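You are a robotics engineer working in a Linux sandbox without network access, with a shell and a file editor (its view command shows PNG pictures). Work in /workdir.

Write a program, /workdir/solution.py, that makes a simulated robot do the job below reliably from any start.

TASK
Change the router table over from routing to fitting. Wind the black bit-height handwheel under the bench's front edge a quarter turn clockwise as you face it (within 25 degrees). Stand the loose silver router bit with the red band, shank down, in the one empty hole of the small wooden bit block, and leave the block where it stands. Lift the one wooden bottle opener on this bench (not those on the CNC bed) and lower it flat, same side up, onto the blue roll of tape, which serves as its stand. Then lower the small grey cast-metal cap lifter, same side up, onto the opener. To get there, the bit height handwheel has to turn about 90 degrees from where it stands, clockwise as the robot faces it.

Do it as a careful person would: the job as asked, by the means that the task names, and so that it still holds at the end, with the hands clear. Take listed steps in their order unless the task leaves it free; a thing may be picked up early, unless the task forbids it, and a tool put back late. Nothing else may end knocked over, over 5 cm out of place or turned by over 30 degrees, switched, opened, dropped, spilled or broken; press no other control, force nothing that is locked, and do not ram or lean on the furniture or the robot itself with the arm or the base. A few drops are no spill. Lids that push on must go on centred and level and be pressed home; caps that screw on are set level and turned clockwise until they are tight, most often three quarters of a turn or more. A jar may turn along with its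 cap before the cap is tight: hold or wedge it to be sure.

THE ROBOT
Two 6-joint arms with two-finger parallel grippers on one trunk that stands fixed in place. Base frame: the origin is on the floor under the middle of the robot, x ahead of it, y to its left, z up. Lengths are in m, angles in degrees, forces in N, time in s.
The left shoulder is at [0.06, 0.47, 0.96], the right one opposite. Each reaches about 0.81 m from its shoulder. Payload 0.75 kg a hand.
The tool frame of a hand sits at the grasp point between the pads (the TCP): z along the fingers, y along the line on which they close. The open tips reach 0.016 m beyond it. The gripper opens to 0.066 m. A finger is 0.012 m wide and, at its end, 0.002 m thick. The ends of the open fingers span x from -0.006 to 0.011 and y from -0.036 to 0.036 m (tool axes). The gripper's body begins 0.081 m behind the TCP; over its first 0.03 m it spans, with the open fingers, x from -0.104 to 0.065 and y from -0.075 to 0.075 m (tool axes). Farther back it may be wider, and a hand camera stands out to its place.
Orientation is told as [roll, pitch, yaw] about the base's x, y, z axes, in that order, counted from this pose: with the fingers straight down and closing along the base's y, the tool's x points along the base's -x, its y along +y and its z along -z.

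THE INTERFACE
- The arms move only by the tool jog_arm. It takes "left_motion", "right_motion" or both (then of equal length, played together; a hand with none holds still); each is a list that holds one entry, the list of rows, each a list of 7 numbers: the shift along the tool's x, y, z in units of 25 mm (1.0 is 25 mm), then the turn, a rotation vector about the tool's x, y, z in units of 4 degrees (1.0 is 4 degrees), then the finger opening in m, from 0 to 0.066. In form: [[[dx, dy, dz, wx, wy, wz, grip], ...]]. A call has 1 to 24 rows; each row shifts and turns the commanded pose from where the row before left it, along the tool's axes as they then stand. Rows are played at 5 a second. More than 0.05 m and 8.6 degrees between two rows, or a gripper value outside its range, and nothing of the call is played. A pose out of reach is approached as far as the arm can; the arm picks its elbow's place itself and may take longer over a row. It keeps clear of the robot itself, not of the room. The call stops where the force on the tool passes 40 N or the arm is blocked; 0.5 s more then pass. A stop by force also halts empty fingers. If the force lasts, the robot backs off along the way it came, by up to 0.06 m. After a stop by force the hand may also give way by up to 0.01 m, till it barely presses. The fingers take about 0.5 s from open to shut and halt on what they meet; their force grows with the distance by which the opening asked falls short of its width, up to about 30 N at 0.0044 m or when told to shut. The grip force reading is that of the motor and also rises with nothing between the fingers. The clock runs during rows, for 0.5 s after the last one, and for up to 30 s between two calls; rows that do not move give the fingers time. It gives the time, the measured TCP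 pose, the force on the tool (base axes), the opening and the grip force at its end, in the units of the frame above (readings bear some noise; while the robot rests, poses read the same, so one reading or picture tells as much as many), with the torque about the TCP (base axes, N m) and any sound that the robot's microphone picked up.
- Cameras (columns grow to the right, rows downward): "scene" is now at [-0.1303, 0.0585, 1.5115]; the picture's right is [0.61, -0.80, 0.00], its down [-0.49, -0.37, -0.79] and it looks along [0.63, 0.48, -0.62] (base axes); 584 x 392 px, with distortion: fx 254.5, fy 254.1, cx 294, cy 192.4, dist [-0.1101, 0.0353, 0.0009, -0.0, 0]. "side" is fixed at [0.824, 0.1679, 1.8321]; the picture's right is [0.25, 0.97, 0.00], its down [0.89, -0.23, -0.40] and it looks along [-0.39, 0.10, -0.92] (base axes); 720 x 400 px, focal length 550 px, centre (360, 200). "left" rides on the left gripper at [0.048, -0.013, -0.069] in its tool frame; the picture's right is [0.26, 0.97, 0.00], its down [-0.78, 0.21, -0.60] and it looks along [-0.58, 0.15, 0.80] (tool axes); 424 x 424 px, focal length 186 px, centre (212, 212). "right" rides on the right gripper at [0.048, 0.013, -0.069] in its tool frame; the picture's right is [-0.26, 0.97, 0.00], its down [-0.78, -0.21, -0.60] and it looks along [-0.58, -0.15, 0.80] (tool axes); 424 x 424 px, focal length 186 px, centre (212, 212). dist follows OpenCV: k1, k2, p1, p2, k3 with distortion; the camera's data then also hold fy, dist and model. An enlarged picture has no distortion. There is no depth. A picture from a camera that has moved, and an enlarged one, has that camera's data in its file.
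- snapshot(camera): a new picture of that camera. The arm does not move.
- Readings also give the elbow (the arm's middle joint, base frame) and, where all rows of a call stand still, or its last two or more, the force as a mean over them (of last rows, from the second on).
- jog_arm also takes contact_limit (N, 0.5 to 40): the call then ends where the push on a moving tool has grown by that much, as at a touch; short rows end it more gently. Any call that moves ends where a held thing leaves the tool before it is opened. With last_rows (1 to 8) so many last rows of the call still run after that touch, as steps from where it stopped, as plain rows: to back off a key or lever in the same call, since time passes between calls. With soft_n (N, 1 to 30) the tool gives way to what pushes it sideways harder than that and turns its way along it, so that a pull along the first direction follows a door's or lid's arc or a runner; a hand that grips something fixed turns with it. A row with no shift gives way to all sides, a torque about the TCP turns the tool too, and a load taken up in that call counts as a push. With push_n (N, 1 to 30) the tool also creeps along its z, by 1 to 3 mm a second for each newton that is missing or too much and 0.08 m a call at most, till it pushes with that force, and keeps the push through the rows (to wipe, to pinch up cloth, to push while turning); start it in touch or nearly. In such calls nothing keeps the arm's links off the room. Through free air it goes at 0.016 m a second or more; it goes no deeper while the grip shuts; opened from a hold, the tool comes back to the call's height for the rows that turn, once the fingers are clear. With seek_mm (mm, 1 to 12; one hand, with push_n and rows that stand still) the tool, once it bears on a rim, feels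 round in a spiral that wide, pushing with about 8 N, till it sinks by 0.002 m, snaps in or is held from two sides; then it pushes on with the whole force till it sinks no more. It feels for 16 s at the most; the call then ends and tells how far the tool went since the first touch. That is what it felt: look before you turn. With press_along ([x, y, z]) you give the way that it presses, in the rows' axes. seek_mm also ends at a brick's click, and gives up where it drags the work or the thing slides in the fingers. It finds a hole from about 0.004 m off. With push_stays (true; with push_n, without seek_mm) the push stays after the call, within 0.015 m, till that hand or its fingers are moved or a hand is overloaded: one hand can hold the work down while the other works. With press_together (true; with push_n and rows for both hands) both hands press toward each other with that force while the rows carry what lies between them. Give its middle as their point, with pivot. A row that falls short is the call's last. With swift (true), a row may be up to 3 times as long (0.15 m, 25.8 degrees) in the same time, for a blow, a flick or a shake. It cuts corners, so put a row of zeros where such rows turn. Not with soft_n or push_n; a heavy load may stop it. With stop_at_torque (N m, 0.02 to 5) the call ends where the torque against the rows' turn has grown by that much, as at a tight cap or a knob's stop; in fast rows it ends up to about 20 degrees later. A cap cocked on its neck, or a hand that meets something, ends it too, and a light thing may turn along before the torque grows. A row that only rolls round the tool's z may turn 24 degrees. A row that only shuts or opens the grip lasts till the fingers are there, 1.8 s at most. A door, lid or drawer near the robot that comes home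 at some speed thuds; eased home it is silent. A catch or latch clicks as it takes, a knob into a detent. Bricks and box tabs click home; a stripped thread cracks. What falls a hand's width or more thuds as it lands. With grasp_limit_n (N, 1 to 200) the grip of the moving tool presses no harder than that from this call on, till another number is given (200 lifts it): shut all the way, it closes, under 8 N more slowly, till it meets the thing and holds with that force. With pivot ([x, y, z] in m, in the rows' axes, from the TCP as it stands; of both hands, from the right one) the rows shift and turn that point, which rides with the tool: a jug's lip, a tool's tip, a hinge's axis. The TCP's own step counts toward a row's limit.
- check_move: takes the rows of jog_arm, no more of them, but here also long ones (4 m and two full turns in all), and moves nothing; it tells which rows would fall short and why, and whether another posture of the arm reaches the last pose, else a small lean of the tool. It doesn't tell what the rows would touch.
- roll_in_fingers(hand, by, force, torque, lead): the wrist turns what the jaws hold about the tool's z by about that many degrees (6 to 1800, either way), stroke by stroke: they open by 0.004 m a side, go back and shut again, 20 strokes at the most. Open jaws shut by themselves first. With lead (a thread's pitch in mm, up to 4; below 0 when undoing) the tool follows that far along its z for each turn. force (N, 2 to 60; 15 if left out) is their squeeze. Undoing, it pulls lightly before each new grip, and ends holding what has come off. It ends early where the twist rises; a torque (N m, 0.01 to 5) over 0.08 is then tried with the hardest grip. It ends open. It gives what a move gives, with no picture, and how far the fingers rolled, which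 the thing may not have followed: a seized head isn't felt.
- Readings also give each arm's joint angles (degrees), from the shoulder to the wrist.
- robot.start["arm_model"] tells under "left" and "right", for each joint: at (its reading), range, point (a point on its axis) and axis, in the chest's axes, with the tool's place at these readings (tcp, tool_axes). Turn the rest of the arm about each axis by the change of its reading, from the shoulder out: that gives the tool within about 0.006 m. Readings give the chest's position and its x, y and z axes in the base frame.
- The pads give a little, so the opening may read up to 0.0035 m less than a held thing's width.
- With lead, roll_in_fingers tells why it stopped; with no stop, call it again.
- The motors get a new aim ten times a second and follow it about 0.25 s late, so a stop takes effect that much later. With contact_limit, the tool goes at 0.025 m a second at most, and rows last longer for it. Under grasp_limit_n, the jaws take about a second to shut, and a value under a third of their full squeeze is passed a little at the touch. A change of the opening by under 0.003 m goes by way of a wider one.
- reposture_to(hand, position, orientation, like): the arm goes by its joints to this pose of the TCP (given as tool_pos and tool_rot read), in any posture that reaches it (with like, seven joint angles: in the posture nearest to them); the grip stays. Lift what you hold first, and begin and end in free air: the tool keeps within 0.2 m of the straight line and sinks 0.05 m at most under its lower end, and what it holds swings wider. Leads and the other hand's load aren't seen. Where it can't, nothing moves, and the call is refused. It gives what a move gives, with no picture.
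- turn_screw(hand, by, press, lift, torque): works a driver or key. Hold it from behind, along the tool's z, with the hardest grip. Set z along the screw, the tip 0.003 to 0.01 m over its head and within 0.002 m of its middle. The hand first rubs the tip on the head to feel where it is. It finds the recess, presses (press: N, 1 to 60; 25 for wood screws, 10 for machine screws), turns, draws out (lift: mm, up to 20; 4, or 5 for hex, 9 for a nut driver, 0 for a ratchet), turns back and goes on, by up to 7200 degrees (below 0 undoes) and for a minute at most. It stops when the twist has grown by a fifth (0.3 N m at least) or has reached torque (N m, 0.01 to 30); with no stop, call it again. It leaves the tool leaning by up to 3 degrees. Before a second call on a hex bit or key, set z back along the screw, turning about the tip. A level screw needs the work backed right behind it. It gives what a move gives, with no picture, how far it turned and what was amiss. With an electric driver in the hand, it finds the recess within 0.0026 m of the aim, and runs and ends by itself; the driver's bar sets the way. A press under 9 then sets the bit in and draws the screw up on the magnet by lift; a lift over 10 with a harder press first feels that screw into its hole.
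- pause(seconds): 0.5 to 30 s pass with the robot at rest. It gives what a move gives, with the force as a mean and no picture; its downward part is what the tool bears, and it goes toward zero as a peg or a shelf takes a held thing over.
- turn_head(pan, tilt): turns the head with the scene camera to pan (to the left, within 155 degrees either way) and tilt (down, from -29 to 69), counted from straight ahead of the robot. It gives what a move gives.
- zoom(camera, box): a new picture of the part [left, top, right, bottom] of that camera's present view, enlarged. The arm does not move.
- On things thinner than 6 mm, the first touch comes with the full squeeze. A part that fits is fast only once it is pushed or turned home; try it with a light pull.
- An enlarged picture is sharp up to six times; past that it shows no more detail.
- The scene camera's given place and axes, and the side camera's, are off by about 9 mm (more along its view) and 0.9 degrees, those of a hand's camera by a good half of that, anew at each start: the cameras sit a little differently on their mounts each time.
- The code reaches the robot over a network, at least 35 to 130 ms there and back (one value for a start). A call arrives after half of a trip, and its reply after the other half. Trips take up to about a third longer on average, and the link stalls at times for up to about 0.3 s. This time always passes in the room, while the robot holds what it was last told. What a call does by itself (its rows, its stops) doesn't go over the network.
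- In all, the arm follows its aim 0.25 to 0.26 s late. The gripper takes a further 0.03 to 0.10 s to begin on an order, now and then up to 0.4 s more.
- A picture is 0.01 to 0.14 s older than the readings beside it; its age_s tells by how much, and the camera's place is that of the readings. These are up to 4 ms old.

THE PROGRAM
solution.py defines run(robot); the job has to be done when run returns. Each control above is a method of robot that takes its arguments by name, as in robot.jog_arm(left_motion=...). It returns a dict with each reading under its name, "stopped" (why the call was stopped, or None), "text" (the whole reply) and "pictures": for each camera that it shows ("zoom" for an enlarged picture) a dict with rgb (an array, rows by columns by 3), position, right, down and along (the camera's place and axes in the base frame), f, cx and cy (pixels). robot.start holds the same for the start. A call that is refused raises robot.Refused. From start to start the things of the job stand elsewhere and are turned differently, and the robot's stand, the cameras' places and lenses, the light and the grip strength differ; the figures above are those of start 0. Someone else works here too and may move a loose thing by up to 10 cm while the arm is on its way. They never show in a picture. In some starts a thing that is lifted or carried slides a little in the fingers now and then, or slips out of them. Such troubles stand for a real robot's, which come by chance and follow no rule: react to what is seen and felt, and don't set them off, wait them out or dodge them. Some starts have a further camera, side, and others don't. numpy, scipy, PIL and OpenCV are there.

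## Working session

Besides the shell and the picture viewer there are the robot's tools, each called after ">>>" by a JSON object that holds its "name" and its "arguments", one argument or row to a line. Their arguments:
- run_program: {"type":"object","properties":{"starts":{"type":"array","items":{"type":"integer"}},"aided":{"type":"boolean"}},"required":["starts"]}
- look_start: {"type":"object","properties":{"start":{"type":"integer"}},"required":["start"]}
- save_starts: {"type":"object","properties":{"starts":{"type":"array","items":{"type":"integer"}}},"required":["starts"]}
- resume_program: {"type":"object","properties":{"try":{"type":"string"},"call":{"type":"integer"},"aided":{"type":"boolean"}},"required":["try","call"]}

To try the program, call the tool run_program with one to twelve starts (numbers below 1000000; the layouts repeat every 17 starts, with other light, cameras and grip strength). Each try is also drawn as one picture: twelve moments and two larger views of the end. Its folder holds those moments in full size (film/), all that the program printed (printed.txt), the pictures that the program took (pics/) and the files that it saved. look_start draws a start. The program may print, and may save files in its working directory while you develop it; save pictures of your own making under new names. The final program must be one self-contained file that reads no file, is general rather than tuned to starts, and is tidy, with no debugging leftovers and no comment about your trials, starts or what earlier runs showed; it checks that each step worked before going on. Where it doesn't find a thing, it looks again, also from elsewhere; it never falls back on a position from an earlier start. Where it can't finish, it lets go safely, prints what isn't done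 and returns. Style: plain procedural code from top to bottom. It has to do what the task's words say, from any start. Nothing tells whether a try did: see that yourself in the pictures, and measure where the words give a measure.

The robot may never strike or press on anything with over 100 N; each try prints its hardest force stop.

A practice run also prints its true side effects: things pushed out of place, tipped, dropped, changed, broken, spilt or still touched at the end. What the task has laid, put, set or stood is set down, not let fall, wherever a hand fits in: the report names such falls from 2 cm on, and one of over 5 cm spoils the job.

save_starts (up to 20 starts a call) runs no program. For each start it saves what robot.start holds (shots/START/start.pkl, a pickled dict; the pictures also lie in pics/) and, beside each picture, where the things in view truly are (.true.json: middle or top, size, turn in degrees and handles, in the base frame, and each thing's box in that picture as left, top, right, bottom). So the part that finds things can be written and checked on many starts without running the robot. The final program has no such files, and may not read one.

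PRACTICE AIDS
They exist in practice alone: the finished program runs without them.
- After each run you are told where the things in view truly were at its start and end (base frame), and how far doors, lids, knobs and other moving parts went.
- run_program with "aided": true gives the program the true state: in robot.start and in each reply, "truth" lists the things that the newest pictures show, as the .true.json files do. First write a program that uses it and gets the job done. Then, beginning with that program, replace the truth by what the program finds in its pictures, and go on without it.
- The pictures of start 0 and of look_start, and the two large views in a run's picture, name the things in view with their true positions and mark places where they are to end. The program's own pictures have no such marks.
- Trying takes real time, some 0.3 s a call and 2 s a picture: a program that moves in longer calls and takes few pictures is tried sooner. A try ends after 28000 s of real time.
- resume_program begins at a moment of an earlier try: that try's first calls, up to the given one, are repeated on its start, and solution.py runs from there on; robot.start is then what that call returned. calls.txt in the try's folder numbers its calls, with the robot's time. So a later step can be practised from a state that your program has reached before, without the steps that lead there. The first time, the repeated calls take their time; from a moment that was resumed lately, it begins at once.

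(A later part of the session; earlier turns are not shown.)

```bash
cd /workdir; cat src/a_geom.py src/b_motion.py src/g_plan.py
```

```text
import functools
import itertools

import cv2
import numpy as np
from scipy.ndimage import gaussian_filter1d, maximum_filter1d
from scipy.optimize import linprog
from scipy.spatial.transform import Rotation

inv = np.linalg.inv
norm = np.linalg.norm
X, Y, Z = np.eye(3)


# ---------------------------------------------------------------- geometry

def rigid(place=(0, 0, 0), rotation=(0, 0, 0)):
    """A 4x4 pose from a place and a rotation vector in radians."""
    pose = np.eye(4)
    pose[:3, :3] = cv2.Rodrigues(np.array(rotation, float))[0]
    pose[:3, 3] = place
    return pose


def turn(axis, degrees):
    """A turn about a unit axis; an array of angles gives an array of turns."""
    x, y, z = axis
    cross = np.array([[0, -z, y, 0], [z, 0, -x, 0], [-y, x, 0, 0], [0, 0, 0, 0]])
    angle = np.radians(np.asarray(degrees, float))[..., None, None]
    return np.eye(4) + np.sin(angle) * cross + (1 - np.cos(angle)) * (cross @ cross)


def nudged(pose, change):
    """The pose shifted by change[:3] and turned about its own origin by change[3:6]."""
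    result = rigid(rotation=change[3:6]) @ pose
    result[:3, 3] = pose[:3, 3] + change[:3]
    return result


def rotation_of(pose):
    return Rotation.from_matrix(pose[:3, :3]).as_rotvec()


def carried(pose, points):
    return np.asarray(points) @ pose[:3, :3].T + pose[:3, 3]


def raised(pose, height):
    return rigid(Z * height) @ pose


def levelled(pose):
    return rigid(pose[:3, 3] * [1, 1, 0]) @ turn(Z, bearing(pose[:2, 0]))


def is_tilted(pose):
    return norm(pose[2, :2]) > 0.002


def wrapped(degrees):
    return (degrees + 180) % 360 - 180


def bearing(vector):
    return np.degrees(np.arctan2(vector[1], vector[0]))


def distance(start, end):
    """How far two poses are apart; a turn counts as the arc of a 0.25 m lever."""
    return max(norm(end[:3, 3] - start[:3, 3]), 0.25 * norm(rotation_of(end @ inv(start))))


def line(start, end, step):
    change = np.r_[end[:3, 3] - start[:3, 3], rotation_of(end @ inv(start))]
    count = int(distance(start, end) / step) + 1
    return [nudged(start, change * (i + 1) / count) for i in range(count)]


# ---------------------------------------------------------------- the arms

SIDE = {"left": -1, "right": 1}
SHOULDER = {"left": np.array([0.06, 0.47, 0.96]), "right": np.array([0.06, -0.47, 0.96])}
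UPPER_ARM, FOREARM, HAND_LENGTH = np.array([0.0595, 0, 0.3]), 0.3, 0.1997
FINGERS_DOWN = turn(Y, 180)
OPEN = 0.066
CAMERA_MOUNT = {"left": rigid((0.0477, -0.0125, -0.069), (-0.5442, -0.4186, 1.264)),
                "right": rigid((0.0477, 0.0125, -0.069), (-0.4484, -0.583, 1.7588))}
# How far an arm's errors may be off at first, and how much they may change from one look to the next.
FIRST_DOUBT = np.array([0.7, 0.7, 0.7, 2.5, 2.5, 2.5, 0.008, 0.008, 0.005, 0.003, 0.003, 0.01])
FRESH_DOUBT = np.array([0.03, 0.03, 0.03, 0.15, 0.15, 0.15, 0.0006, 0.0006, 0.0006, 0, 0, 0])


def forward(hand, joints):
    side = SIDE[hand]
    elbow = rigid(SHOULDER[hand]) @ turn(Z, side * joints[0]) @ turn(Y, joints[1]) @ rigid(UPPER_ARM)
    wrist = elbow @ turn(Y, joints[2]) @ rigid(Z * FOREARM) @ turn(Z, side * joints[3])
    return wrist @ turn(Y, joints[4]) @ turn(Z, side * joints[5]) @ rigid(Z * HAND_LENGTH)


def inverse(hand, poses):
    """Joint angles for tool poses in the base frame; out of reach, the elbow comes out straight."""
    wrist = poses[..., :3, 3] - HAND_LENGTH * poses[..., :3, 2] - SHOULDER[hand]
    upper, crook = norm(UPPER_ARM), np.arctan2(UPPER_ARM[0], UPPER_ARM[2])
    bend = np.arccos(np.clip(((wrist ** 2).sum(-1) - upper ** 2 - FOREARM ** 2) / (2 * upper * FOREARM), -1, 1))
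    lean = (np.arctan2(norm(wrist[..., :2], axis=-1), wrist[..., 2])
            - np.arctan2(FOREARM * np.sin(bend), upper + FOREARM * np.cos(bend)))
    waist = np.arctan2(wrist[..., 1], wrist[..., 0])
    rest = turn(Y, -np.degrees(lean + bend)) @ turn(Z, -np.degrees(waist)) @ poses
    return np.degrees(np.stack([SIDE[hand] * waist, lean - crook, bend + crook,
                                SIDE[hand] * np.arctan2(rest[..., 1, 2], rest[..., 0, 2]),
                                np.arccos(np.clip(rest[..., 2, 2], -1, 1)),
                                SIDE[hand] * np.arctan2(rest[..., 2, 1], -rest[..., 2, 0])], -1))


def take_reading(arm, reading):
    hand = arm["hand"]
    angles = Rotation.from_euler("xyz", reading[hand + "_tool_rot"], degrees=True)
    arm["joints"] = inverse(hand, rigid(reading[hand + "_tool_pos"], angles.as_rotvec()) @ FINGERS_DOWN)
    arm["width"] = reading[hand + "_grip_width"]


def new_arm(robot, hand, things):
    """All that is known of an arm. Its errors are six joint offsets and a shift and turn of its foot."""
    arm = dict(robot=robot, hand=hand, things=things, base=rigid(-BENCH_HEIGHT * Z), in_step=False, trim=np.zeros(6),
               grip=OPEN, holds=None, mount=CAMERA_MOUNT[hand], errors=np.zeros(12), doubt=np.diag(FIRST_DOUBT ** 2),
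               white=np.full(3, 0.6), calibrated=False, barred=[])
    take_reading(arm, robot.start)
    arm["command"] = arm["joints"]
    return arm


def true_pose(arm, joints, errors):
    """The tool's pose in the bench frame when its joints read these angles."""
    return nudged(arm["base"], errors[6:]) @ forward(arm["hand"], joints + errors[:6])


def tool_pose(arm):
    return true_pose(arm, arm["joints"], arm["errors"])


def joints_for(arm, poses):
    return inverse(arm["hand"], inv(nudged(arm["base"], arm["errors"][6:])) @ poses) - arm["errors"][:6]


def shoulder_of(arm):
    return carried(arm["base"], SHOULDER[arm["hand"]])


# ---------------------------------------------------------------- moving

ROW_TIME = 0.2
JOINT_LOW = np.array([-173, -100, 14, -173, -103, -173])
JOINT_HIGH = np.array([173, 69, 175, 173, 124, 173])
CREEP_TIME = np.array([8, 35, 6, 0.5, 0.5, 0.5])
EXTRA_SAG = {"bit": 0.02, "opener": 0.2, "lifter": 0.08}
PARKED = np.array([-55.0, -20, 100, 0, 100, 0])
TRAVEL_HEIGHT = 0.13
# With the elbow straighter than this, the joints' friction can read as a blow and stop a move.
STRETCHED, EASY_REACH = 44, 0.578


def with_lead(arm, joints, speed):
    """The command that makes the soft joints pass these angles at this speed, against sag and friction."""
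    lever = carried(turn(Y, joints[1]), UPPER_ARM)[0]
    sag = np.array([0, 0.6 + 2.6 * lever, 0.28, 0, 0.1, 0]) * (1 + EXTRA_SAG.get(arm["holds"], 0))
    rising = np.array([0.1, 0.55 + 1.2 * lever, 0.28, 0.1, 0.1, 0.1])
    falling = np.array([0.1, 0.75 + 3.6 * lever, 0.36, 0.1, 0.1, 0.1])
    return joints - sag + arm["trim"] + np.clip(speed * CREEP_TIME, -falling, rising)


def play(arm, commands):
    """Sends joint commands as rows; tells whether all of them were played."""
    hand = arm["hand"]
    poses = [forward(hand, arm["command"])]
    for command in commands:
        poses += line(poses[-1], forward(hand, command), 0.037)
    for first in range(0, len(poses) - 1, 24):
        part = np.array(poses[first:first + 25])
        rows = [np.r_[step[:3, 3] / 0.025, np.degrees(rotation_of(step)) / 4, arm["grip"]].round(7).tolist()
                for step in inv(part[:-1]) @ part[1:]]
        reading = arm["robot"].jog_arm(**{hand + "_motion": [rows]})
        take_reading(arm, reading)
        arm["reading"] = reading  #D
        fell_short = "short" in reading["text"]
        if fell_short:
            arm["barred"].append(arm["joints"])
        if fell_short or reading["stopped"] or distance(part[-1], forward(hand, arm["joints"])) > 0.06:
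            log("STOP", arm["joints"], distance(part[-1], forward(hand, arm["joints"])), [l for l in reading["text"].splitlines() if not l.startswith(("left_", "right_", "time_s", "chest", "head"))])  #D
            arm.update(command=arm["joints"], in_step=False)
            return False
    arm["command"] = commands[-1]
    return True


def joint_path(arm, poses):
    """The joint angles along the poses, without jumps and within the joints' ranges."""
    path = np.unwrap(np.vstack([arm["joints"], joints_for(arm, poses)]), period=360, axis=0)
    return np.clip(path[1:], JOINT_LOW, JOINT_HIGH)


def paced(hand, path, step):
    """The joint path cut into rows of at most step metres, gentle at its ends and where the elbow is stretched."""
    poses = [forward(hand, joints) for joints in path]
    lengths = np.array([distance(a, b) for a, b in zip(poses, poses[1:])])
    strain = 14 * abs(np.diff(path[:, 2])) / np.maximum(path[1:, 2] - 11, 10)
    clock = np.r_[0, np.cumsum(np.maximum(lengths / step, strain) + 1e-6)]
    count = int(clock[-1]) + 1
    rates = np.convolve(np.ones(count), np.ones(1 + int(lengths.sum() / count / 0.009)))
    ticks = np.r_[0, np.cumsum(rates)] * clock[-1] / rates.sum()
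    return np.column_stack([np.interp(ticks, clock, angles) for angles in path.T])


def legs_of(path):
    """Cuts a joint path into legs so that the shoulder and a stretched elbow never turn against each other.

    They take turns instead, the one that raises the hand first."""
    changes, elbows = np.diff(path, axis=0), np.minimum(path[:-1, 2], path[1:, 2])
    stairs = np.minimum(elbows - STRETCHED, 0) // 4 * (changes[:, 1] * changes[:, 2] < 0)
    cuts, legs = [0, *np.flatnonzero(np.diff(stairs)) + 1, len(stairs)], []
    for first, last in zip(cuts, cuts[1:]):
        part = path[first:last + 1]
        elbow = part[:, 2].min() + 0.04 * (part[:, 1] - part[:, 1].max()) if stairs[first] else part[:, 2]
        eased = part + np.outer(elbow - part[:, 2], [0, 0, 1, 0, -1, 0])
        legs += [np.array([part[0], eased[0]]), eased, np.array([eased[-1], part[-1]])]
    return [leg for leg in legs if np.ptp(leg, axis=0).max() > 0.25] or [path]


def follow(arm, poses, step):
    """Leads the tool along the poses and leaves the joints at rest without strain."""
    path, commands = np.vstack([arm["joints"], joint_path(arm, poses)]), []
    for leg in legs_of(path):
        rows = paced(arm["hand"], leg, step)
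        speeds = np.diff(rows, axis=0) / ROW_TIME * (len(rows) - 1) / (len(rows) + 3)
        commands += [with_lead(arm, joints, speed) for joints, speed in zip(rows, [speeds[0], *speeds])]
        commands += commands[-1:] * 3
    played = play(arm, commands + [with_lead(arm, path[-1], 0)])
    arm["shortfall"] = path[-1] - arm["joints"]
    if len(legs_of(path)) > 1: log("  legs", len(legs_of(path)), path[:, 2].min(), arm["shortfall"], arm["reading"][arm["hand"] + "_ft_force"])  #D
    return played


def adjust_trim(arm):
    """Adds to later commands half of what the joints fell short in the last move."""
    arm["trim"] = np.clip(arm["trim"] + 0.5 * arm["shortfall"], -1, 1)


def move(arm, pose, step=0.02, within=0.003, attempts=4):
    """Goes straight to the pose and corrects what the joints fall short, unless held up; tells whether it got there."""
    trim, miss = arm["trim"], np.inf
    for _ in range(attempts):
        if miss < np.inf:
            adjust_trim(arm)
        if not follow(arm, line(tool_pose(arm), pose, 0.005), step):
            if arm["joints"][2] > STRETCHED:
                break
            step, miss = step / 2, np.inf
            continue
        before, miss = miss, norm(tool_pose(arm)[:3, 3] - pose[:3, 3])
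        log("  move", arm["hand"], pose[:3, 3], "miss", (tool_pose(arm)[:3, 3] - pose[:3, 3]) * 1e3, arm["trim"][:3])  #D
        if miss < within:
            return distance(tool_pose(arm), pose) < within + 0.02
        if miss > max(0.006, 0.8 * before):
            break
    arm["trim"] = trim
    return False


def set_grip(arm, opening):
    arm["grip"] = float(opening)
    play(arm, [arm["command"]] * 3)


def shoulder_to_wrist(arm, pose):
    return carried(pose, -HAND_LENGTH * Z) - shoulder_of(arm)


def at_height(arm, pose, height, reach):
    """The pose brought to the height, and drawn toward the shoulder until the wrist is within the reach."""
    pose = raised(pose, height - pose[2, 3])
    wrist = shoulder_to_wrist(arm, pose)
    excess = max(0, 1 - np.sqrt(reach ** 2 - wrist[2] ** 2) / norm(wrist[:2]))
    return rigid(-excess * wrist * [1, 1, 0]) @ pose


def overhead(arm, pose, height=TRAVEL_HEIGHT):
    return at_height(arm, pose, max(height, pose[2, 3]), EASY_REACH)


def swing(arm, joints):
    """Rises clear of the bench and goes to the posture joint by joint, without dipping on the way."""
    for step in (0.032, 0.02, 0.012):
        rise = line(tool_pose(arm), overhead(arm, tool_pose(arm)), 0.01)
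        poses = [true_pose(arm, between, arm["errors"]) for between in np.linspace(joint_path(arm, rise)[-1], joints)]
        heights = np.linspace(poses[0][2, 3], poses[-1][2, 3])
        if follow(arm, rise + [overhead(arm, pose, height) for pose, height in zip(poses, heights)], step):
            return True
    return False


def travel(arm, pose):
    return swing(arm, joints_for(arm, overhead(arm, pose)))


def get_in_step(arm):
    """Rows count from the robot's own last command; a move to an absolute pose makes that known again."""
    pose = forward(arm["hand"], arm["command"])
    angles = Rotation.from_matrix((pose @ FINGERS_DOWN)[:3, :3]).as_euler("xyz", degrees=True)
    try:
        take_reading(arm, arm["robot"].reposture_to(hand=arm["hand"], position=pose[:3, 3].tolist(),
                                                    orientation=angles.tolist(),
                                                    like=np.insert(arm["command"], 2, 0).tolist()))
        arm.update(in_step=True, trim=np.zeros(6))
    except arm["robot"].Refused as refusal:
        print("The arm carries on from its readings:", refusal)


def park(arm):
    """Swings the arm out of the view; tells whether it moved. A stretched arm first folds joint by joint."""
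    if arm["joints"][2] < STRETCHED and tool_pose(arm)[2, 3] > TRAVEL_HEIGHT:
        for change in ([0, -15, 0, 0, 15, 0], [0, 0, 22, 0, -22, 0]):
            follow(arm, [true_pose(arm, arm["joints"] + change, arm["errors"])], 0.03)
    moved = abs(arm["joints"] - PARKED).max() > 6 and swing(arm, PARKED)
    if moved and not arm["in_step"]:
        get_in_step(arm)
    return moved


# ---------------------------------------------------------------- planning

MAP_CORNER, MAP_CELL, MAP_SHAPE = np.array([-0.9, -1.0]), 0.003, (400, 667)
# The joint angles that a plan may use at all, and those within which the arm is at ease.
LEAST, MOST = np.array([-130, -100, 27, -170, 3, -171]), np.array([130, 69, 170, 170, 124, 171])
EASY_LOW, EASY_HIGH = np.array([-110, -94, 51, -140, 30, -153]), np.array([110, 62, 140, 140, 104, 153])
HAND_BODY = np.vstack([prism_points(rectangle(*outline), foot, top) for outline, foot, top in (
    ((-0.024, 0.024, -0.075, 0.075), -0.095, -0.064), ((0.044, 0.066, -0.027, 0.027), -0.095, -0.068),
    ((-0.104, -0.05, -0.023, 0.023), -0.125, -0.081), ((-0.03, 0.03, -0.03, 0.03), -0.23, -0.11))])
TAKING_GAP, LEAVING_GAP = 0.016, 0.008
NO_PLAN = dict(merit=-np.inf, way=None)


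def merit_of(share):
    """1 for all of a wanted margin, falling ever faster with less of it; too little rules a choice out."""
    return np.where(share > 0.12, 1 + np.log(np.clip(share, 0.1, 1)), -np.inf)


@functools.lru_cache
def hand_points(opening):
    finger = np.vstack([finger_corners(min(opening, OPEN), depth) for depth in np.arange(0, 0.075, 0.008)])
    return np.vstack([finger, finger * [1, -1, 1], HAND_BODY])


def obstacles(job, without=()):
    """For each obstacle, its top and a map of the distance to its footprint."""
    solids = [level(*fixture) for fixture in FIXTURES] + [carried(job["base"], PLATFORM)]
    for name, pose in job["things"].items():
        if name not in without:
            solids += [carried(pose, level(outline, top)) for outline, _, top in SOLIDS[name]]
        if name == "block" and "bit" not in job["things"]:
            solids.append(carried(pose, SEATED_BIT))
    maps = []
    for corners in solids:
        cells = np.rint((corners[:, :2] - MAP_CORNER) / MAP_CELL).astype(np.int32)
        free = cv2.fillPoly(np.ones(MAP_SHAPE, np.uint8), [cells[:, ::-1].copy()], 0)
        maps.append(cv2.distanceTransform(free, cv2.DIST_L2, 5) * MAP_CELL)
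    return np.array([corners[:, 2].max() for corners in solids]), np.array(maps)


def gaps(ground, points):
    """How far each point is beside and above each obstacle."""
    tops, maps = ground
    cells = np.clip(np.rint((points[:, :2] - MAP_CORNER) / MAP_CELL), 0, np.subtract(MAP_SHAPE, 1)).astype(int)
    return maps[:, cells[:, 0], cells[:, 1]], points[:, 2] - tops[:, None]


def hand_room(ground, pose, opening):
    """The merit of the hand's clearance; more of it is wanted farther from the fingertips."""
    points = hand_points(opening)
    beside, above = gaps(ground, carried(pose, points))
    clearance = np.hypot(beside, np.maximum(above, 0)).min(0) - 0.001
    return float(merit_of((clearance / (0.004 + 0.13 * norm(points - FINGERTIP, axis=1))).min()))


def body_room(ground, name, poses, wanted):
    """For each pose of the thing, the merit of its distance from the other things."""
    body = body_of(name)
    return merit_of(np.array([gaps(ground, carried(pose, body))[0][1:].min() for pose in poses]) / wanted)


def comfort(arm, poses):
    """The merit of the joints' distance from their ends, in and above the poses, and from where they got stuck."""
    joints, above = joints_for(arm, np.asarray(poses)), joints_for(arm, raised(np.asarray(poses), 0.1))
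    both = np.array([joints, joints + wrapped(above - joints) * [0, 0, 0, 1, 1, 1]])
    share = np.minimum((both - LEAST) / (EASY_LOW - LEAST), (MOST - both) / (MOST - EASY_HIGH)).min((0, -1))
    return merit_of(share) - sum(abs(joints - stuck).max(-1) < 20 for stuck in arm["barred"])


def best_of(ease, costs, room_for, to_beat=-np.inf):
    """The merit and index of the best choice. Room is dear to work out, so only promising choices are asked."""
    best, costs = (to_beat, None), np.broadcast_to(costs, ease.shape)
    for flat in np.argsort(costs - ease, axis=None):
        index = np.unravel_index(flat, ease.shape)
        if ease[index] - costs[index] <= best[0]:
            break
        merit = min(ease[index], room_for(*index)) - costs[index]
        if merit > best[0]:
            best = (merit, index)
    return best


def grasp_at(point, yaw, lean, roll, width, floor):
    """The tool's pose with the point between its pads, and its lowest fingertip at the height floor."""
    pose = rigid(point) @ turn(Z, yaw) @ turn(X, roll) @ turn(Y, lean) @ FINGERS_DOWN @ rigid(-FINGERTIP)
    tips = np.vstack([finger_corners(width, 0) * [1, side, 1] for side in (1, -1)])
    return pose @ rigid(Z * (floor - carried(pose, tips)[:, 2].min()) / pose[2, 2])


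def grasps_of(point, width, floor, yaws, leans, rolls, cost=0, skews=(0,), length=0):
    """Ways to grip a thing at a point. Fingers that come askew turn a part of the given length square as they shut.

    Each has the tool's pose in the thing's frame and the width between the fingers, before and after that, and a cost."""
    return [dict(pose=grasp_at(point, yaw + skew, lean, roll, width, floor),
                 gape=width * np.cos(np.radians(skew)) + length * abs(np.sin(np.radians(skew))),
                 held=grasp_at(point, yaw, lean, roll, width, floor), width=width,
                 tag=(yaw, lean, roll, skew),  #D
                 cost=cost + abs(lean - np.median(leans)) / 300 + abs(roll) / 60 + (skew / 50) ** 2)
            for yaw, lean, roll, skew in itertools.product(yaws, leans, rolls, skews)]


BIT_HEAD, BIT_SHANK = (0.023, 0, 0.005), (-0.02, 0, 0.0036)
OPENER_WAIST, OPENER_BALANCE, OPENER_PIVOT, OPENER_END = (-0.096, 0, 0.009), 0.022 * X, 0.07 * X, 0.12 * X
HOOD = 0.0095 * Y
LEANS, FAR_LEANS, SKEWS = range(-45, 46, 5), range(-55, 56, 5), (0, -15, 15, -30, 30, -43, 43)
# Grips for bringing each thing to where the job wants it.
# Only well leaning fingers that bear on both its neck and its flared end keep the opener from swinging down.
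PLACING = {"bit": grasps_of(BIT_HEAD, 0.0095, 0, [0], range(24, 39, 2), [0]),
           "opener": grasps_of(OPENER_WAIST, 0.051, 0.001, [0], range(-36, -27, 2), (-4, 0, 4))
           + grasps_of(OPENER_WAIST, 0.051, 0.001, [0], range(-26, -21, 2), (-4, 0, 4), cost=0.5)
           + grasps_of(OPENER_WAIST, 0.051, 0.001, [180], range(28, 37, 2), (-4, 0, 4), cost=0.15),
           "lifter": grasps_of(HOOD + 0.012 * Z, 0.042, 0.005, (90, 270), FAR_LEANS, range(-12, 13, 4))
           + grasps_of(HOOD + 0.018 * Z, 0.02, 0.01, (0, 180), FAR_LEANS, range(-12, 13, 6), 0.15, SKEWS, 0.042)
           + grasps_of(HOOD + 0.021 * Z, 0.02, 0.0135, (0, 180), (-57, -60), range(-12, 13, 6), 0.4, SKEWS, 0.042)}


def spare_places(ground, name, here):
    """Poses on free parts of the top that the thing can be laid in, and their merits."""
    places = np.vstack([rigid((x, y, 0)) @ turn(Z, range(0, 360, 15))
                        for x in np.arange(-0.365, -0.18, 0.026) for y in np.arange(-0.38, 0.6, 0.03)])
    costs = np.array([0.3 * distance(here, place) for place in places]) + abs(places[:, 0, 3] + 0.24)
    return places, body_room(ground, name, places, 0.04) - costs


def swivel_places(ground, name, here):
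    """Poses that the opener can be turned to about its wide end, and their merits."""
    turns = np.arange(10, 160, 10)
    sweeps = [here @ rigid(OPENER_PIVOT) @ turn(Z, way * turns) @ rigid(-OPENER_PIVOT) for way in (1, -1)]
    merits = [np.minimum.accumulate(body_room(ground, name, sweep, 0.02)) - turns / 400 for sweep in sweeps]
    from_edge = (np.vstack(sweeps) @ [*OPENER_BALANCE, 1])[:, 0] - FRONT_EDGE
    return np.vstack(sweeps), np.minimum(np.hstack(merits), merit_of(from_edge / 0.03 - 0.6))


# The way to shift each thing on the bench first, if it cannot well be placed from where it lies: where to, and how held.
DETOURS = {"bit": ("carry", spare_places, grasps_of(BIT_HEAD, 0.0095, 0, (0, 180), LEANS, range(-20, 21, 5))
                   + grasps_of(BIT_SHANK, 0.0064, 0, (0, 180), LEANS, (-10, 0, 10), cost=0.6)),
           "opener": ("swivel", swivel_places,
                      grasps_of(OPENER_WAIST, 0.051, 0.002, (0, 180), range(-35, 36, 5), (-8, 0, 8))),
           "lifter": ("carry", spare_places, PLACING["lifter"])}


def best_transfer(job, way, name, grasps, goals, goal_costs):
    """The best plan for taking the thing to one of the goals."""
    ground, plan = obstacles(job, [name]), NO_PLAN
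    starts = np.array([job["things"][name] @ grasp["pose"] for grasp in grasps])
    for arm in job["arms"]:
        for grasp, start, ease in zip(grasps, starts, comfort(arm, starts)):
            costs = goal_costs + grasp["cost"] + 0.08 * (not arm["calibrated"])
            if ease - costs.min() <= plan["merit"]:
                continue
            taking, ends = min(ease, hand_room(ground, start, grasp["gape"] + TAKING_GAP)), goals @ grasp["held"]
            merit, index = best_of(np.minimum(comfort(arm, ends), taking), costs,
                                   lambda k: hand_room(ground, ends[k], grasp["width"] + LEAVING_GAP), plan["merit"])
            if index:
                plan = dict(merit=merit, way=way, name=name, arm=arm, grasp=grasp, goal=goals[index])
                plan["why"] = np.round([min(ease, comfort(arm, ends[index])), hand_room(ground, start, grasp["gape"] + TAKING_GAP), hand_room(ground, ends[index], grasp["width"] + LEAVING_GAP)], 2)  #D
    return plan


def onward_merits(job, name, places, goals, goal_costs):
    """For each of the places, the merit of taking the thing from there to a goal."""
    ground, ways = obstacles(job, [name]), []
    for arm in job["arms"]:
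        choices = []
        for grasp in PLACING[name]:
            ends = goals @ grasp["held"]
            merit, _ = best_of(comfort(arm, ends), goal_costs,
                               lambda k: hand_room(ground, ends[k], grasp["width"] + LEAVING_GAP))
            choices.append((1 - merit + grasp["cost"], arm, grasp))
        ways += sorted(choices, key=lambda choice: choice[0])[:5]
    costs, arms, grasps = zip(*ways)
    ease = np.array([comfort(arm, places @ grasp["pose"]) for arm, grasp in zip(arms, grasps)]).T
    return np.array([best_of(ease[k], costs, lambda i: hand_room(
        ground, place @ grasps[i]["pose"], grasps[i]["gape"] + TAKING_GAP))[0] for k, place in enumerate(places)])


def plan_transfer(job, later, name, goals, goal_costs):
    """A plan for bringing the thing to a goal on the bench as it will be later, or for shifting it now to ease that."""
    plan = best_transfer(later, "place", name, PLACING[name], goals, goal_costs + 0.25 * job["tried"].count(name))
    if plan["merit"] > 0.1:
        return plan
    way, places_for, grasps = DETOURS[name]
    places, merits = places_for(obstacles(job, [name]), name, job["things"][name])
    free = np.isfinite(merits)
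    merits[free] += onward_merits(later, name, places[free], goals, goal_costs)
    best = np.argsort(-merits)[:800]
    detour = best_transfer(job, way, name, grasps, places[best], 2 - merits[best])
    return detour if detour["merit"] > plan["merit"] + 0.15 else plan
```

```bash
cd /workdir; sed -n 1,280p src/h_steps.py
```

```text
# ---------------------------------------------------------------- taking and setting down

PADS_GIVE = 0.001
# Where to look for a thing in the fingers: in its place, slid along the pads, or swung between them.
SLIPS = np.array([rigid(0.007 * way) for way in (0 * X, Z, -Z, X, -X)]
                 + [*(rigid(FINGERTIP) @ turn(Y, (10, -10, 20, -20, 30, -30, 40, -40)) @ rigid(-FINGERTIP))])


def reach_over(job, arm, pose):
    """Clears the other arm away and brings this one, calibrated, high over the pose."""
    for other in job["arms"]:
        if other is not arm:
            park(other)
    if not calibrate(arm):
        return False
    arm["grip"] = OPEN
    arrived = travel(arm, pose)
    if arrived and not arm["in_step"]:
        get_in_step(arm)
    return arrived


def still_holds(arm):
    return arm["width"] > 0.003


def measure_load(arm, view):
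    """Notes how the held thing has slid and turned in the fingers."""
    name, tool = arm["holds"], tool_pose(arm)
    axes, lever = tool[:3, :3], tool[:3, :3] @ (arm["load"][:3, 3] - FINGERTIP)
    ways = np.block([[axes, np.cross(axes.T, lever).T], [np.zeros((3, 3)), axes]])
    spread, best = ways * [0.003, 0.001, 0.003, 0.03, 0.07, 0.03], SURE
    for guess in tool @ SLIPS @ arm["load"]:
        score, pose = match(view, name, guess, spread)
        if score > best:
            best, arm["load"] = score + 0.02, inv(tool) @ pose
        if best > (0.97 if name == "bit" else 0.67):
            break
    keep("load " + name, view, guess=guess, pose=tool @ arm["load"], tool=tool, score=best)  #D


def look_at_load(arm):
    if still_holds(arm):
        view = look_from_hand(arm)
        measure_load(arm, zoom(view, (tool_pose(arm) @ arm["load"])[:3, 3], 0.13) if arm["holds"] == "bit" else view)


def release(arm):
    """Opens the fingers just clear of what they hold and draws them up from it."""
    arm["holds"] = None
    set_grip(arm, min(OPEN, arm["width"] + PADS_GIVE + LEAVING_GAP))
    move(arm, raised(tool_pose(arm), 0.026), 0.008, within=0.008)


def approach(job, arm, name, grasp):
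    """Brings the fingers to just over their place on the thing, if it is still there; tells whether they got there."""
    planned = job["things"][name] @ grasp["pose"]
    if not reach_over(job, arm, planned):
        return False
    move(arm, overhead(arm, planned @ rigid(-0.025 * Z), planned[2, 3] + 0.045), within=0.02)
    if not confirm(job, look_from_hand(arm), name):
        del job["things"][name]
        look_around(job, [name])
        return False
    arm["grip"] = min(OPEN, grasp["gape"] + TAKING_GAP)
    return move(arm, raised(job["things"][name] @ grasp["pose"], SOLIDS[name][-1][2] + 0.004), within=0.0025)


def grip(job, arm, name, grasp):
    """Lowers the fingers round the thing and shuts them; tells whether they have it."""
    move(arm, job["things"][name] @ grasp["pose"], 0.008, within=0.0015, attempts=3)
    set_grip(arm, 0)
    log("gripped", name, arm["width"], arm["reading"][arm["hand"] + "_grasp_force"])  #D
    if abs(arm["width"] + PADS_GIVE - grasp["width"]) > 0.001 + 0.09 * grasp["width"]:
        release(arm)
        return False
    job["things"][name] = job["things"][name] @ grasp["pose"] @ inv(grasp["held"])
    load = inv(tool_pose(arm)) @ job["things"][name]
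    arm.update(holds=name, load=load, first_load=load)
    return True


def lift(arm):
    """Lifts the gripped thing a little and tells whether it sits firmly; if not, it is let down again."""
    gripped, long = tool_pose(arm), arm["holds"] == "opener"
    move(arm, raised(gripped, 0.026 if long else 0.015), 0.008, within=0.008)
    look_at_load(arm)
    log("lifted", arm["holds"], arm["width"], np.degrees(np.arccos((tool_pose(arm) @ arm["load"])[2, 2])))  #D
    if still_holds(arm) and not (long and (inv(arm["first_load"]) @ arm["load"])[2, 0] < -0.065):
        return True
    if still_holds(arm):
        move(arm, gripped, 0.006, attempts=1)
    release(arm)
    return False


def swivel(job, arm, goal):
    """Turns the gripped opener where it lies, about its wide end."""
    pivot = rigid(OPENER_PIVOT)
    poses = line(job["things"]["opener"] @ pivot, goal @ pivot, 0.005) @ inv(arm["load"] @ pivot)
    follow(arm, raised(poses, 0.003), 0.008)
    job["things"]["opener"] = goal
    release(arm)


def kept_level(arm, poses):
    """The tool's poses tipped so that the held thing stays as level as the elbow and the wrist allow."""
    ups = (poses @ arm["load"])[:, :3, 2]
    least_bends = np.minimum([STRETCHED, 18], joints_for(arm, poses)[:, [2, 4]].min(0) - 3)
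    for share in (1, 0.7, 0.4):
        tipped = np.array([nudged(pose, np.r_[0, 0, 0, share * np.cross(up, Z)]) for pose, up in zip(poses, ups)])
        joints = joint_path(arm, tipped)
        if (joints[:, [2, 4]] > least_bends).all() and (abs(joints[:, 3:]) < MOST[3:]).all():
            return tipped
    return poses


def carrying_path(job, arm, goal, gap):
    """Tool poses that take the held thing to over its goal, no higher than it takes to clear the things on the way."""
    ground, end = obstacles(job, [arm["holds"]]), goal @ inv(arm["load"])
    points = np.vstack([hand_points(arm["width"]), carried(arm["load"], body_of(arm["holds"]))])
    postures = np.linspace(arm["joints"], joints_for(arm, end))
    poses = np.array([true_pose(arm, joints, arm["errors"]) for joints in postures])
    if arm["holds"] != "bit":
        poses = kept_level(arm, poses)
    heights = []
    for pose in poses:
        beside, above = gaps(ground, carried(pose, points))
        heights.append(pose[2, 3] + gap - min(above[beside < 0.025].min(initial=1), above[0].min()))
    way = np.cumsum([0] + [distance(a, b) for a, b in zip(poses, poses[1:])])
    heights = (np.array(heights) - 0.6 * abs(way - way[:, None])).max(1)
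    reach = max(EASY_REACH, *[norm(shoulder_to_wrist(arm, pose)) for pose in (poses[0], end)])
    poses = [at_height(arm, pose, height, reach) for pose, height in zip(poses, heights)]
    return np.array(line(tool_pose(arm), poses[0], 0.005) + poses)


def follow_watchfully(arm, poses, step):
    """Looks at the opener after every short stretch and stops if it has sagged, before it sweeps anything along."""
    load = arm["load"]
    way = np.cumsum(norm(np.diff(poses @ load @ [*OPENER_END, 1], axis=0), axis=1))
    for stretch in np.split(poses, np.flatnonzero(np.diff(way // 0.035)) + 2):
        if not follow(arm, stretch, step):
            return False
        look_at_load(arm)
        log("  sag", distance(load, arm["load"]), distance(arm["first_load"], arm["load"]), arm["width"], (tool_pose(arm) @ arm["load"] @ [*OPENER_END, 1])[:3])  #D
        if distance(load, arm["load"]) > 0.011:
            return False
    return True


def hangs_loose(arm):
    return arm["holds"] == "opener" and distance(arm["load"], arm["first_load"]) > 0.033


def carry(job, arm, goal):
    """Takes the held thing to just over its goal; tells whether it got there."""
    lead = follow_watchfully if arm["holds"] == "opener" else follow
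    for step in (0.02, 0.012, 0.008, 0.006, 0.004):
        if still_holds(arm) and not hangs_loose(arm) and lead(arm, carrying_path(job, arm, goal, 0.02), step):
            return still_holds(arm)
    return False


def set_down(job, arm, goal):
    """Lowers the held thing onto its goal and lets go when it rests there."""
    look_at_load(arm)
    end = goal @ inv(arm["load"])
    move(arm, raised(end, 0.007), 0.008, within=0.003)
    if still_holds(arm):
        move(arm, raised(end, -0.003), 0.004, within=0.007, attempts=2)
    job["things"][arm["holds"]] = goal
    release(arm)


def home_of(job, arm):
    """Where the held thing was taken from, or a free place if it has slid so that the hand cannot lay it there."""
    name, hold = arm["holds"], inv(arm["load"])
    home, ground = job["things"][name], obstacles(job, [name])
    if name == "opener" or comfort(arm, home @ hold) > 0:
        return home
    places, merits = spare_places(ground, name, home)
    _, index = best_of(comfort(arm, places @ hold), -merits, lambda k: hand_room(ground, places[k] @ hold, OPEN))
    return places[index] if index else home


def put_back(job, arm):
    """Lays what the hand holds back on the bench; an opener that hangs loose is let down where it is."""
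    if arm["holds"] and still_holds(arm):
        place = home_of(job, arm)
        if not carry(job, arm, place) and hangs_loose(arm):
            place = settled(job, "opener", tool_pose(arm) @ arm["load"])
        if still_holds(arm):
            set_down(job, arm, place)
    arm["holds"] = None


def fetch(job, needed, plan_for):
    """Takes a thing in hand, after any shifting that its plan asks for first. Gives the arm and the goal."""
    for _ in range(8):
        plan = plan_for(job) if look_around(job, needed) else NO_PLAN
        if plan is NO_PLAN:
            break
        way, arm, name, grasp, goal = (plan[key] for key in ("way", "arm", "name", "grasp", "goal"))
        log("PLAN", name, way, plan["merit"], arm["hand"], grasp["tag"], goal[:3, 3], round(bearing(goal[:2, 0])), plan["why"])  #D
        job["tried"] = job["tried"] + [name] if way == "place" else []
        if not (approach(job, arm, name, grasp) and grip(job, arm, name, grasp)):
            continue
        if way == "swivel":
            swivel(job, arm, goal)
        elif lift(arm):
            if way == "place":
                return arm, goal
            if carry(job, arm, goal):
                set_down(job, arm, goal)
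            put_back(job, arm)
    return None, None


def bring(job, arm, support, goal):
    """Carries the held thing over its goal, and follows its support if that has been moved. Gives the goal or None."""
    for _ in range(3):
        if comfort(arm, goal @ inv(arm["load"])) == -np.inf or not carry(job, arm, goal):
            break
        before = job["things"][support]
        view = screened(job["scene"], [carried(tool_pose(arm), points) for points in screens_of(arm) + [HAND_BODY]])
        if not confirm(job, view, support):
            seek(job, view, [zoom(view, before[:3, 3], 0.42)], support)
        shift = carried(job["things"][support] @ inv(before), goal[:3, 3]) - goal[:3, 3]
        log("support moved", shift * 1e3)  #D
        goal = rigid(shift) @ goal
        if norm(shift) < 0.01:
            return goal
    return None


# ---------------------------------------------------------------- the handwheel

WHEEL_HUB = np.array([-0.441, -0.24, -0.085])
CRANK = 0.028


def on_wheel(angle, radius):
    """A point in the handle's plane, at an angle counted clockwise from the top."""
    return WHEEL_HUB + carried(turn(X, angle), radius * Z)


def handle_score(view, angle):
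    """How clearly the outline of the wheel's handle shows at this angle, from 0 to 1."""
    handle = rigid(on_wheel(angle, CRANK)) @ turn(Y, -90)
    eye = carried(inv(handle), view["pose"][:3, 3])
    edges = np.vstack([rod_edges(0.0085, -0.016, 0.004, eye, 0.0015),
                       rim_edges(0.006, 0.0077, eye * np.sign(0.0077 - eye[2]), 0.0005)])
    _, offsets, strength = edge_strengths(view, view["pose"], edges_moved(handle, edges), 6)
    nearness = np.exp(-(offsets * norm(eye) / view["f"] / 0.0015) ** 2)
    return (np.minimum(np.nan_to_num(strength) / 0.08, 1) * nearness).max(1).mean()


def wheel_outlooks(job):
    for arm in job["arms"]:
        park(arm)
    yield job["scene"]
    arm = min(job["arms"], key=lambda arm: norm(shoulder_of(arm) - WHEEL_HUB))
    for aside in (0.08, -0.08):
        if reach_over(job, arm, hover_pose(arm, WHEEL_HUB + aside * Y)):
            yield look_from_hand(arm)


def handle_angle(job):
    """Where the wheel's handle stands, seen from the head or else from a hand; None if neither shows it."""
    angles = np.arange(-90, 270, 2)
    for view in wheel_outlooks(job):
        close = zoom(view, WHEEL_HUB, 0.14)
        keep("wheel", close)  #D
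        close["light"] = np.sqrt(close["light"])
        scores = [handle_score(close, angle) for angle in angles]
        log("wheel", angles[np.argmax(scores)], max(scores))  #D
        if max(scores) > 0.72:
            return angles[np.argmax(scores)]
```

```bash
cd /workdir; sed -n 281,540p src/h_steps.py; cat dev/oc.py; cat dev/lib.py; cat dev/debug.py
```

```text
    return None


def winding_path(attitude, start, end):
    """Tool poses that come down beside the handle and lead it round with the fingertips behind it."""
    tip = attitude @ rigid(0.004 * Z - FINGERTIP)
    arc = [rigid(on_wheel(angle - 26, np.interp(angle, (0, 90), (CRANK - 0.003, CRANK + 0.002)))) @ tip
           for angle in np.linspace(start, end, 10)]
    beside = rigid(carried(turn(X, start), 0.012 * Y)) @ arc[0]
    return [beside @ rigid(-0.04 * Z), beside, *arc]


def plan_winding(job, start, end):
    ground = obstacles(job)
    angles = np.array(list(itertools.product(range(-30, 1, 10), range(-40, 6, 5), range(0, 360, 15))))
    paths = np.array([winding_path(turn(X, roll) @ turn(Y, lean) @ turn(Z, yaw) @ FINGERS_DOWN, start, end)
                      for roll, lean, yaw in angles])
    ease = np.array([comfort(arm, paths).min(1) for arm in job["arms"]])
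    costs = abs(angles[:, 0] + 10) / 200 + abs(angles[:, 1]) / 300 + (angles[:, 2] % 90 > 0) / 10
    merit, index = best_of(ease, costs, lambda _, i: min(hand_room(ground, pose, 0.004) for pose in paths[i, 1::5]))
    log("plan wheel", merit, index and (index[0], angles[index[1]]))  #D
    return index and (job["arms"][index[0]], paths[index[1]])


def push_handle(job, arm, path):
    if not reach_over(job, arm, path[0]):
        return
    look_from_hand(arm)
    arm["grip"] = 0.004
    if move(arm, path[0]):
        if move(arm, path[1], 0.012):
            follow(arm, path[2:], 0.006)
        move(arm, tool_pose(arm) @ rigid(-0.04 * Z), 0.012, within=0.02)
    travel(arm, path[0])


def wind_wheel(job):
    angle = handle_angle(job)
    if angle is None:
        return
    start = job.setdefault("first_angle", angle)
    plan = wrapped(angle - start) < 85 and plan_winding(job, angle, start + 92)
    if plan:
        push_handle(job, *plan)


def wheel_is_wound(job):
    angle = handle_angle(job) if "first_angle" in job else None
    return angle is not None and 75 < wrapped(angle - job["first_angle"]) < 115


# ---------------------------------------------------------------- the bit

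HOVER, PRESS, LET_GO_DEPTH = 0.004, 0.004, 0.015


def plan_bit(job):
    """The bit may stand turned any way, but the hand should not come from where the other bits hide the hole."""
    turns = np.arange(-180, 180, 5)
    goals = job["things"]["block"] @ rigid(HOLE - LET_GO_DEPTH * Z) @ turn(Z, turns) @ inv(BIT_AXIS)
    return plan_transfer(job, job, "bit", goals, np.interp(abs(turns), (25, 60), (2, 0)))


def band_depth(view, block):
    """How deep the bit stands in the hole, told by the height at which its red band shows over it."""
    mouth = carried(block, HOLE)
    toward = carried(turn(Z, bearing(view["pose"][:3, 3] - mouth)), X)
    depths = np.arange(-0.01, HOLE_DEPTH + 0.008, 0.0005)
    strip = (mouth + np.pi / 4 * BAND_RADIUS * toward + (BAND_MIDDLE - depths)[:, None, None] * Z
             + np.linspace(-0.005, 0.005, 20)[:, None] * np.cross(Z, toward))
    red = np.convolve(redness(sample(view["light"], project(view, strip)), view["white"]).mean(1), [0.1] * 10, "same")
    log("  band", red.max(), depths[red.argmax()])  #D
    return depths[red.argmax()] if red.max() > 0.15 else -np.inf


def tip_over_hole(arm, block):
    return (inv(block) @ tool_pose(arm) @ arm["load"] @ BIT_AXIS)[:3, 3] - HOLE


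def sight_block(arm, guess):
    """The block's pose as this hand sees it past the held bit, or None; and how deep the bit shows in it."""
    close = zoom(look_from_hand(arm), carried(guess, HOLE + 0.005 * Z), 0.11)
    bit = carried(tool_pose(arm) @ arm["load"] @ BIT_AXIS, prism_points(circle(0, 0, SHANK_RADIUS), 0, BAND_HIGH))
    spread = np.diag([0.003, 0.003, 0.001, 0.002, 0.002, 0.03])
    score, block = match(screened(close, [bit]), "block", levelled(guess), spread)
    keep("sight", close, guess=guess, pose=block)  #D
    if score < SURE or not still_holds(arm):
        return None, 0
    if tip_over_hole(arm, block)[2] > -0.0003:
        measure_load(arm, close)
    return block, band_depth(close, block)


def insert(job, arm, goal):
    """Aims the shank at the hole and lowers it lightly, again and again until it sinks in; tells whether it did."""
    block, aim, height, before = job["things"]["block"], np.zeros(3), 2 * HOVER, np.inf
    at_mouth = raised(inv(block) @ goal, LET_GO_DEPTH)
    for _ in range(60):
        pose = block @ rigid(aim + height * Z) @ at_mouth @ inv(arm["load"])
        if comfort(arm, pose) == -np.inf:
            break
        move(arm, pose, 0.003, attempts=1)
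        block, depth = sight_block(arm, block)
        if block is None:
            break
        tip = tip_over_hole(arm, block)
        log("TIP", height, tip * 1e3, np.degrees((inv(block) @ tool_pose(arm) @ arm["load"] @ BIT_AXIS)[:2, 2]), "aim", aim[:2] * 1e3, "depth", depth)  #D
        if min(depth, -tip[2]) > LET_GO_DEPTH - 0.004:
            return True
        if height > 0:
            if norm(tip - aim - height * Z) > 0.002:
                adjust_trim(arm)
            height = -PRESS if norm(tip[:2]) < 0.003 and tip[2] < 0.007 else HOVER
        elif tip[2] < min(-0.0015, before - 0.001) and depth > -tip[2] - 0.005:
            height = max(tip[2] - 0.008, -LET_GO_DEPTH)
        else:
            aim, height = np.clip(aim - 0.5 * tip * [1, 1, 0], -0.002, 0.002), HOVER
        before = tip[2]
    return False


def seat_bit(job):
    arm, goal = fetch(job, ["bit", "block"], plan_bit)
    if arm is None:
        return
    goal = bring(job, arm, "block", goal)
    if goal is not None and insert(job, arm, goal):
        release(arm)
        del job["things"]["bit"]
    put_back(job, arm)
    park(arm)


def bit_is_seated(job):
    if not look_around(job, ["block"]):
        return False
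    close = zoom(job["scene"], carried(job["things"]["block"], HOLE), SPAN["bit"])
    keep("seated", close)  #D
    return band_depth(close, job["things"]["block"]) > HOLE_DEPTH - 0.004


# ---------------------------------------------------------------- the stack

TURNS = np.arange(-180, 180, 10)


def poses_at(place, thing):
    return rigid(place) @ turn(Z, bearing(thing[:2, 0]) + TURNS)


def plan_lifter(job, later=None):
    things = (later or job)["things"]
    goals = poses_at(things["opener"][:3, 3] + OPENER_HEIGHT * Z, things["lifter"])
    return plan_transfer(job, later or job, "lifter", goals, abs(TURNS) / 400)


def plan_opener(job):
    """A plan for the opener, or first for laying the cap lifter aside if the opener would then be in its way."""
    things = job["things"]
    goals = poses_at(things["tape"][:3, 3] + TAPE_HEIGHT * Z, things["opener"])
    room = np.maximum(body_room(obstacles(job, ["opener", "tape"]), "opener", goals, 0.05), -5)
    plan = plan_transfer(job, job, "opener", goals, abs(TURNS) / 400 + 0.4 * (1 - room))
    if plan["way"] == "place" and "lifter" in things:
        later = dict(job, things=dict(things, opener=plan["goal"]))
        early = plan_lifter(job, later)
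        if early["way"] != "place" and early["merit"] > plan_lifter(later)["merit"] + 0.3:
            return early
    return plan


def stack(job, name, support, plan_for):
    things = job["things"]
    covered = name in things and support in things and things[name][2, 3] > things[support][2, 3] + 0.004
    arm, goal = fetch(job, [name] if covered else [name, support], plan_for)
    if arm is None:
        return
    goal = bring(job, arm, support, goal)
    if goal is not None:
        keep("s hover " + name, zoom(job["scene"], goal[:3, 3], 0.3), things=dict(job["things"]), pose=tool_pose(arm) @ arm["load"])  #D
        set_down(job, arm, goal)
    put_back(job, arm)
    park(arm)


def lies_on(job, name, support):
    if not look_around(job, [name]) or support not in job["things"]:
        return False
    offset = (job["things"][name] - job["things"][support])[:3, 3]
    return offset[2] > 0.01 and norm(offset[:2]) < 0.03


def lay_opener(job):
    stack(job, "opener", "tape", plan_opener)


def opener_is_laid(job):
    return lies_on(job, "opener", "tape")


def lay_lifter(job):
    stack(job, "lifter", "opener", plan_lifter)


def lifter_is_laid(job):
    return lies_on(job, "lifter", "opener")


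# ---------------------------------------------------------------- the job

STEPS = {"winding the handwheel a quarter turn": (wind_wheel, wheel_is_wound),
         "standing the bit in the block": (seat_bit, bit_is_seated),
         "laying the opener on the tape": (lay_opener, opener_is_laid),
         "laying the cap lifter on the opener": (lay_lifter, lifter_is_laid)}


def carry_out(job, attempt, is_done):
    for _ in range(6):
        attempt(job)
        if is_done(job):
            return True
    return False


def work(job):
    """Takes the steps in order as long as each is seen to have worked, and then looks them all over once more."""
    for arm in job["arms"]:
        park(arm)
    if not find_table(job):
        return
    look_around(job, list(SOLIDS))
    for step, (attempt, is_done) in STEPS.items():
        if not carry_out(job, attempt, is_done):
            break
        job["undone"].remove(step)
    job["undone"] = [step for step, (_, is_done) in STEPS.items() if not is_done(job)]


def run(robot):
    robot = Spy(robot)  #D
    job = dict(robot=robot, things={}, tried=[], undone=list(STEPS))
    job["arms"] = [new_arm(robot, hand, job["things"]) for hand in SIDE]
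    try:
        work(job)
    except robot.Refused as refusal:
        print("The robot refused a call:", refusal)
    for arm in job["arms"]:
        try:
            put_back(job, arm)
            park(arm)
        except robot.Refused as refusal:
            print("The", arm["hand"], "hand could not be cleared away:", refusal)
    print("Not seen done: " + "; ".join(job["undone"]) if job["undone"] else "The job is done.")
from lib import *
rows=[]; ims=[]
for d in sorted(glob.glob('runs/02[3479]*')+glob.glob('runs/03[79]*')+glob.glob('runs/04*')):
  seen=set()
  for e in recs(d[5:]):
    hand=e['raw'].get('camera')!='scene'; k=(e['tag'],hand)
    if k in seen or not (e['tag'] in('confirm opener','confirm lifter','confirm block','confirm tape','sight')): continue
    n=(e['tag'].split()+['block'])[1]; v=V(e); p=e['guess']
    px=project(v,carried(p,ring_edges(*PATCHES[n],EITHER,.002)[:,None,:3])); sh=sample(v['shown'],px)>.99
    if sh.sum()<5: continue
    seen.add(k)
    f=np.median(colour_features(sample(v['light'],px),v['white'])[sh],0); c=colour_share(v,n,p)
    rows.append((n,hand,c,*f))
    if c<.9: print(d[5:],e['call'],n,hand,round(float(c),2),f,v['white']); im=bgr(v); cv2.putText(im,d[5:],(5,15),0,.5,(0,0,255)); ims.append(cv2.resize(im,(424,424)))
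for n in COLOURS:
  for h in (False,True):
    r=np.array([x[2:] for x in rows if x[:2]==(n,h)])
    if len(r): print(n,h,len(r),np.percentile(r,[0,5,50,95,100],axis=0).round(2).T.tolist())
mont(ims[:12],'v/a.png',6,300)
import sys,glob,os,json,pickle,time
sys.path.insert(0,'/workdir'); sys.path.insert(0,'/workdir/dev')
from tools import load,origin,truth,start,mont
for _f in sorted(glob.glob('/workdir/src/*.py')): exec(compile(open(_f).read(),_f,'exec'))
np.set_printoptions(precision=4,suppress=True,linewidth=200)
def bgr(v,g=2.2): return np.ascontiguousarray((255*np.clip(v['light'] if isinstance(v,dict) else v,0,1)**(1/g)).astype(np.uint8)[:,:,::-1])
def draw(view,camera,edges,k=2,g=2.2,col=(0,255,0),im=None):
    if im is None: im=cv2.resize(bgr(view,g),None,fx=k,fy=k,interpolation=cv2.INTER_CUBIC)
    for a in project(view,edges[:,:3],camera):
        if abs(a).max()<2000: cv2.circle(im,tuple(np.rint(((a+.5)*k-.5)*8).astype(int).tolist()),6,col,-1,cv2.LINE_AA,3)
    return im
def recs(run,kind='view'):
    out=[]
    for fn in sorted(glob.glob(f'/workdir/runs/{run}/rec.pkl')):
      with open(fn,'rb') as f:
        while True:
            try: a=pickle.load(f)
            except EOFError: break
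            if a[0]!=kind: continue
            if kind=='view': out.append(dict(tag=a[1],raw=a[2],run=fn.split('/')[-2],**a[3]))
            else: out.append(a[1:])
    return out
def V(e):
    v=e['raw']; return {**v,'light':(v['light'].astype(np.float32)/255)**2.2,'shown':v['shown'].astype(np.float32)}
def log(*a): pass
def record(*a): pass
def keep(*a,**k): pass
NAMES={'wheel':'bit height handwheel','bit':'straight bit','block':'bit block','lifter':'cast cap lifter','opener':'rounded bottle opener','tape':'masking tape'}
def true_of(e,k):
    t=e['truth'][NAMES[k]]; O=origin(int(e['run'].split('start')[1])); return rigid((np.array(t['centre'])-O)*[1,1,0])@turn(Z,t.get('yaw',0))
def ortho(v,T,h,hx,hy,cell,grid=0.01,g=2.2):
    xs,ys=np.meshgrid(np.arange(-hx,hx,cell),np.arange(hy,-hy,-cell)); px=project(v,carried(T,np.dstack([xs,ys,0*xs+h]))); im=bgr(sample(v['light'],px),g); o=im.copy()
    for x in np.arange(-30,31)*grid:
        c=(0,0,255) if abs(x)<1e-9 else (0,200,0)
        cv2.line(o,(int(round((x+hx)/cell)),0),(int(round((x+hx)/cell)),9999),c); cv2.line(o,(0,int(round((hy-x)/cell))),(9999,int(round((hy-x)/cell))),c)
    return cv2.addWeighted(im,.7,o,.3,0)


import pickle  #D
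np.set_printoptions(precision=4, suppress=True, linewidth=220)  #D
DBG = dict(n=0, robot=None, time=0, calls=0)  #D
def log(*a):  #D
    with open("log.txt", "a") as f: print("%4d %6.1f" % (DBG["calls"], DBG["time"]), *[round(float(x), 4) if isinstance(x, (float, np.floating)) else x for x in a], file=f)  #D
def record(*a):  #D
    with open("rec.pkl", "ab") as f: pickle.dump(a, f)  #D
def keep(tag, view, **k):  #D
    record("view", tag, {**view, "robot": None, "light": np.rint(255 * view["light"] ** (1 / 2.2)).astype(np.uint8), "shown": view["shown"] > 0.5}, {**k, "call": DBG["calls"], "truth": dict(TRUTH)})  #D
TRUTH = {}  #D
class Spy:  #D
    def __init__(self, robot):  #D
        self.robot, self.start, self.Refused = robot, robot.start, robot.Refused  #D
        TRUTH.update({t["name"]: t for t in robot.start.get("truth") or []})  #D
    def __getattr__(self, name):  #D
        def call(**k):  #D
            DBG["calls"] += 1  #D
            r = getattr(self.robot, name)(**k); DBG["time"] = r.get("time_s", DBG["time"])  #D
            TRUTH.update({t["name"]: t for t in r.get("truth") or []})  #D
            for key in r:  #D
                if "sound" in key or "hear" in key: log("SOUND", key, r[key])  #D
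            extra = [l for l in r.get("text", "").splitlines() if not l.startswith(("left", "right", "time_s", "chest", "head", "stops so"))]  #D
            if extra and name not in ("snapshot", "zoom"): log("TEXT", name, extra)  #D
            return r  #D
        return call  #D
```

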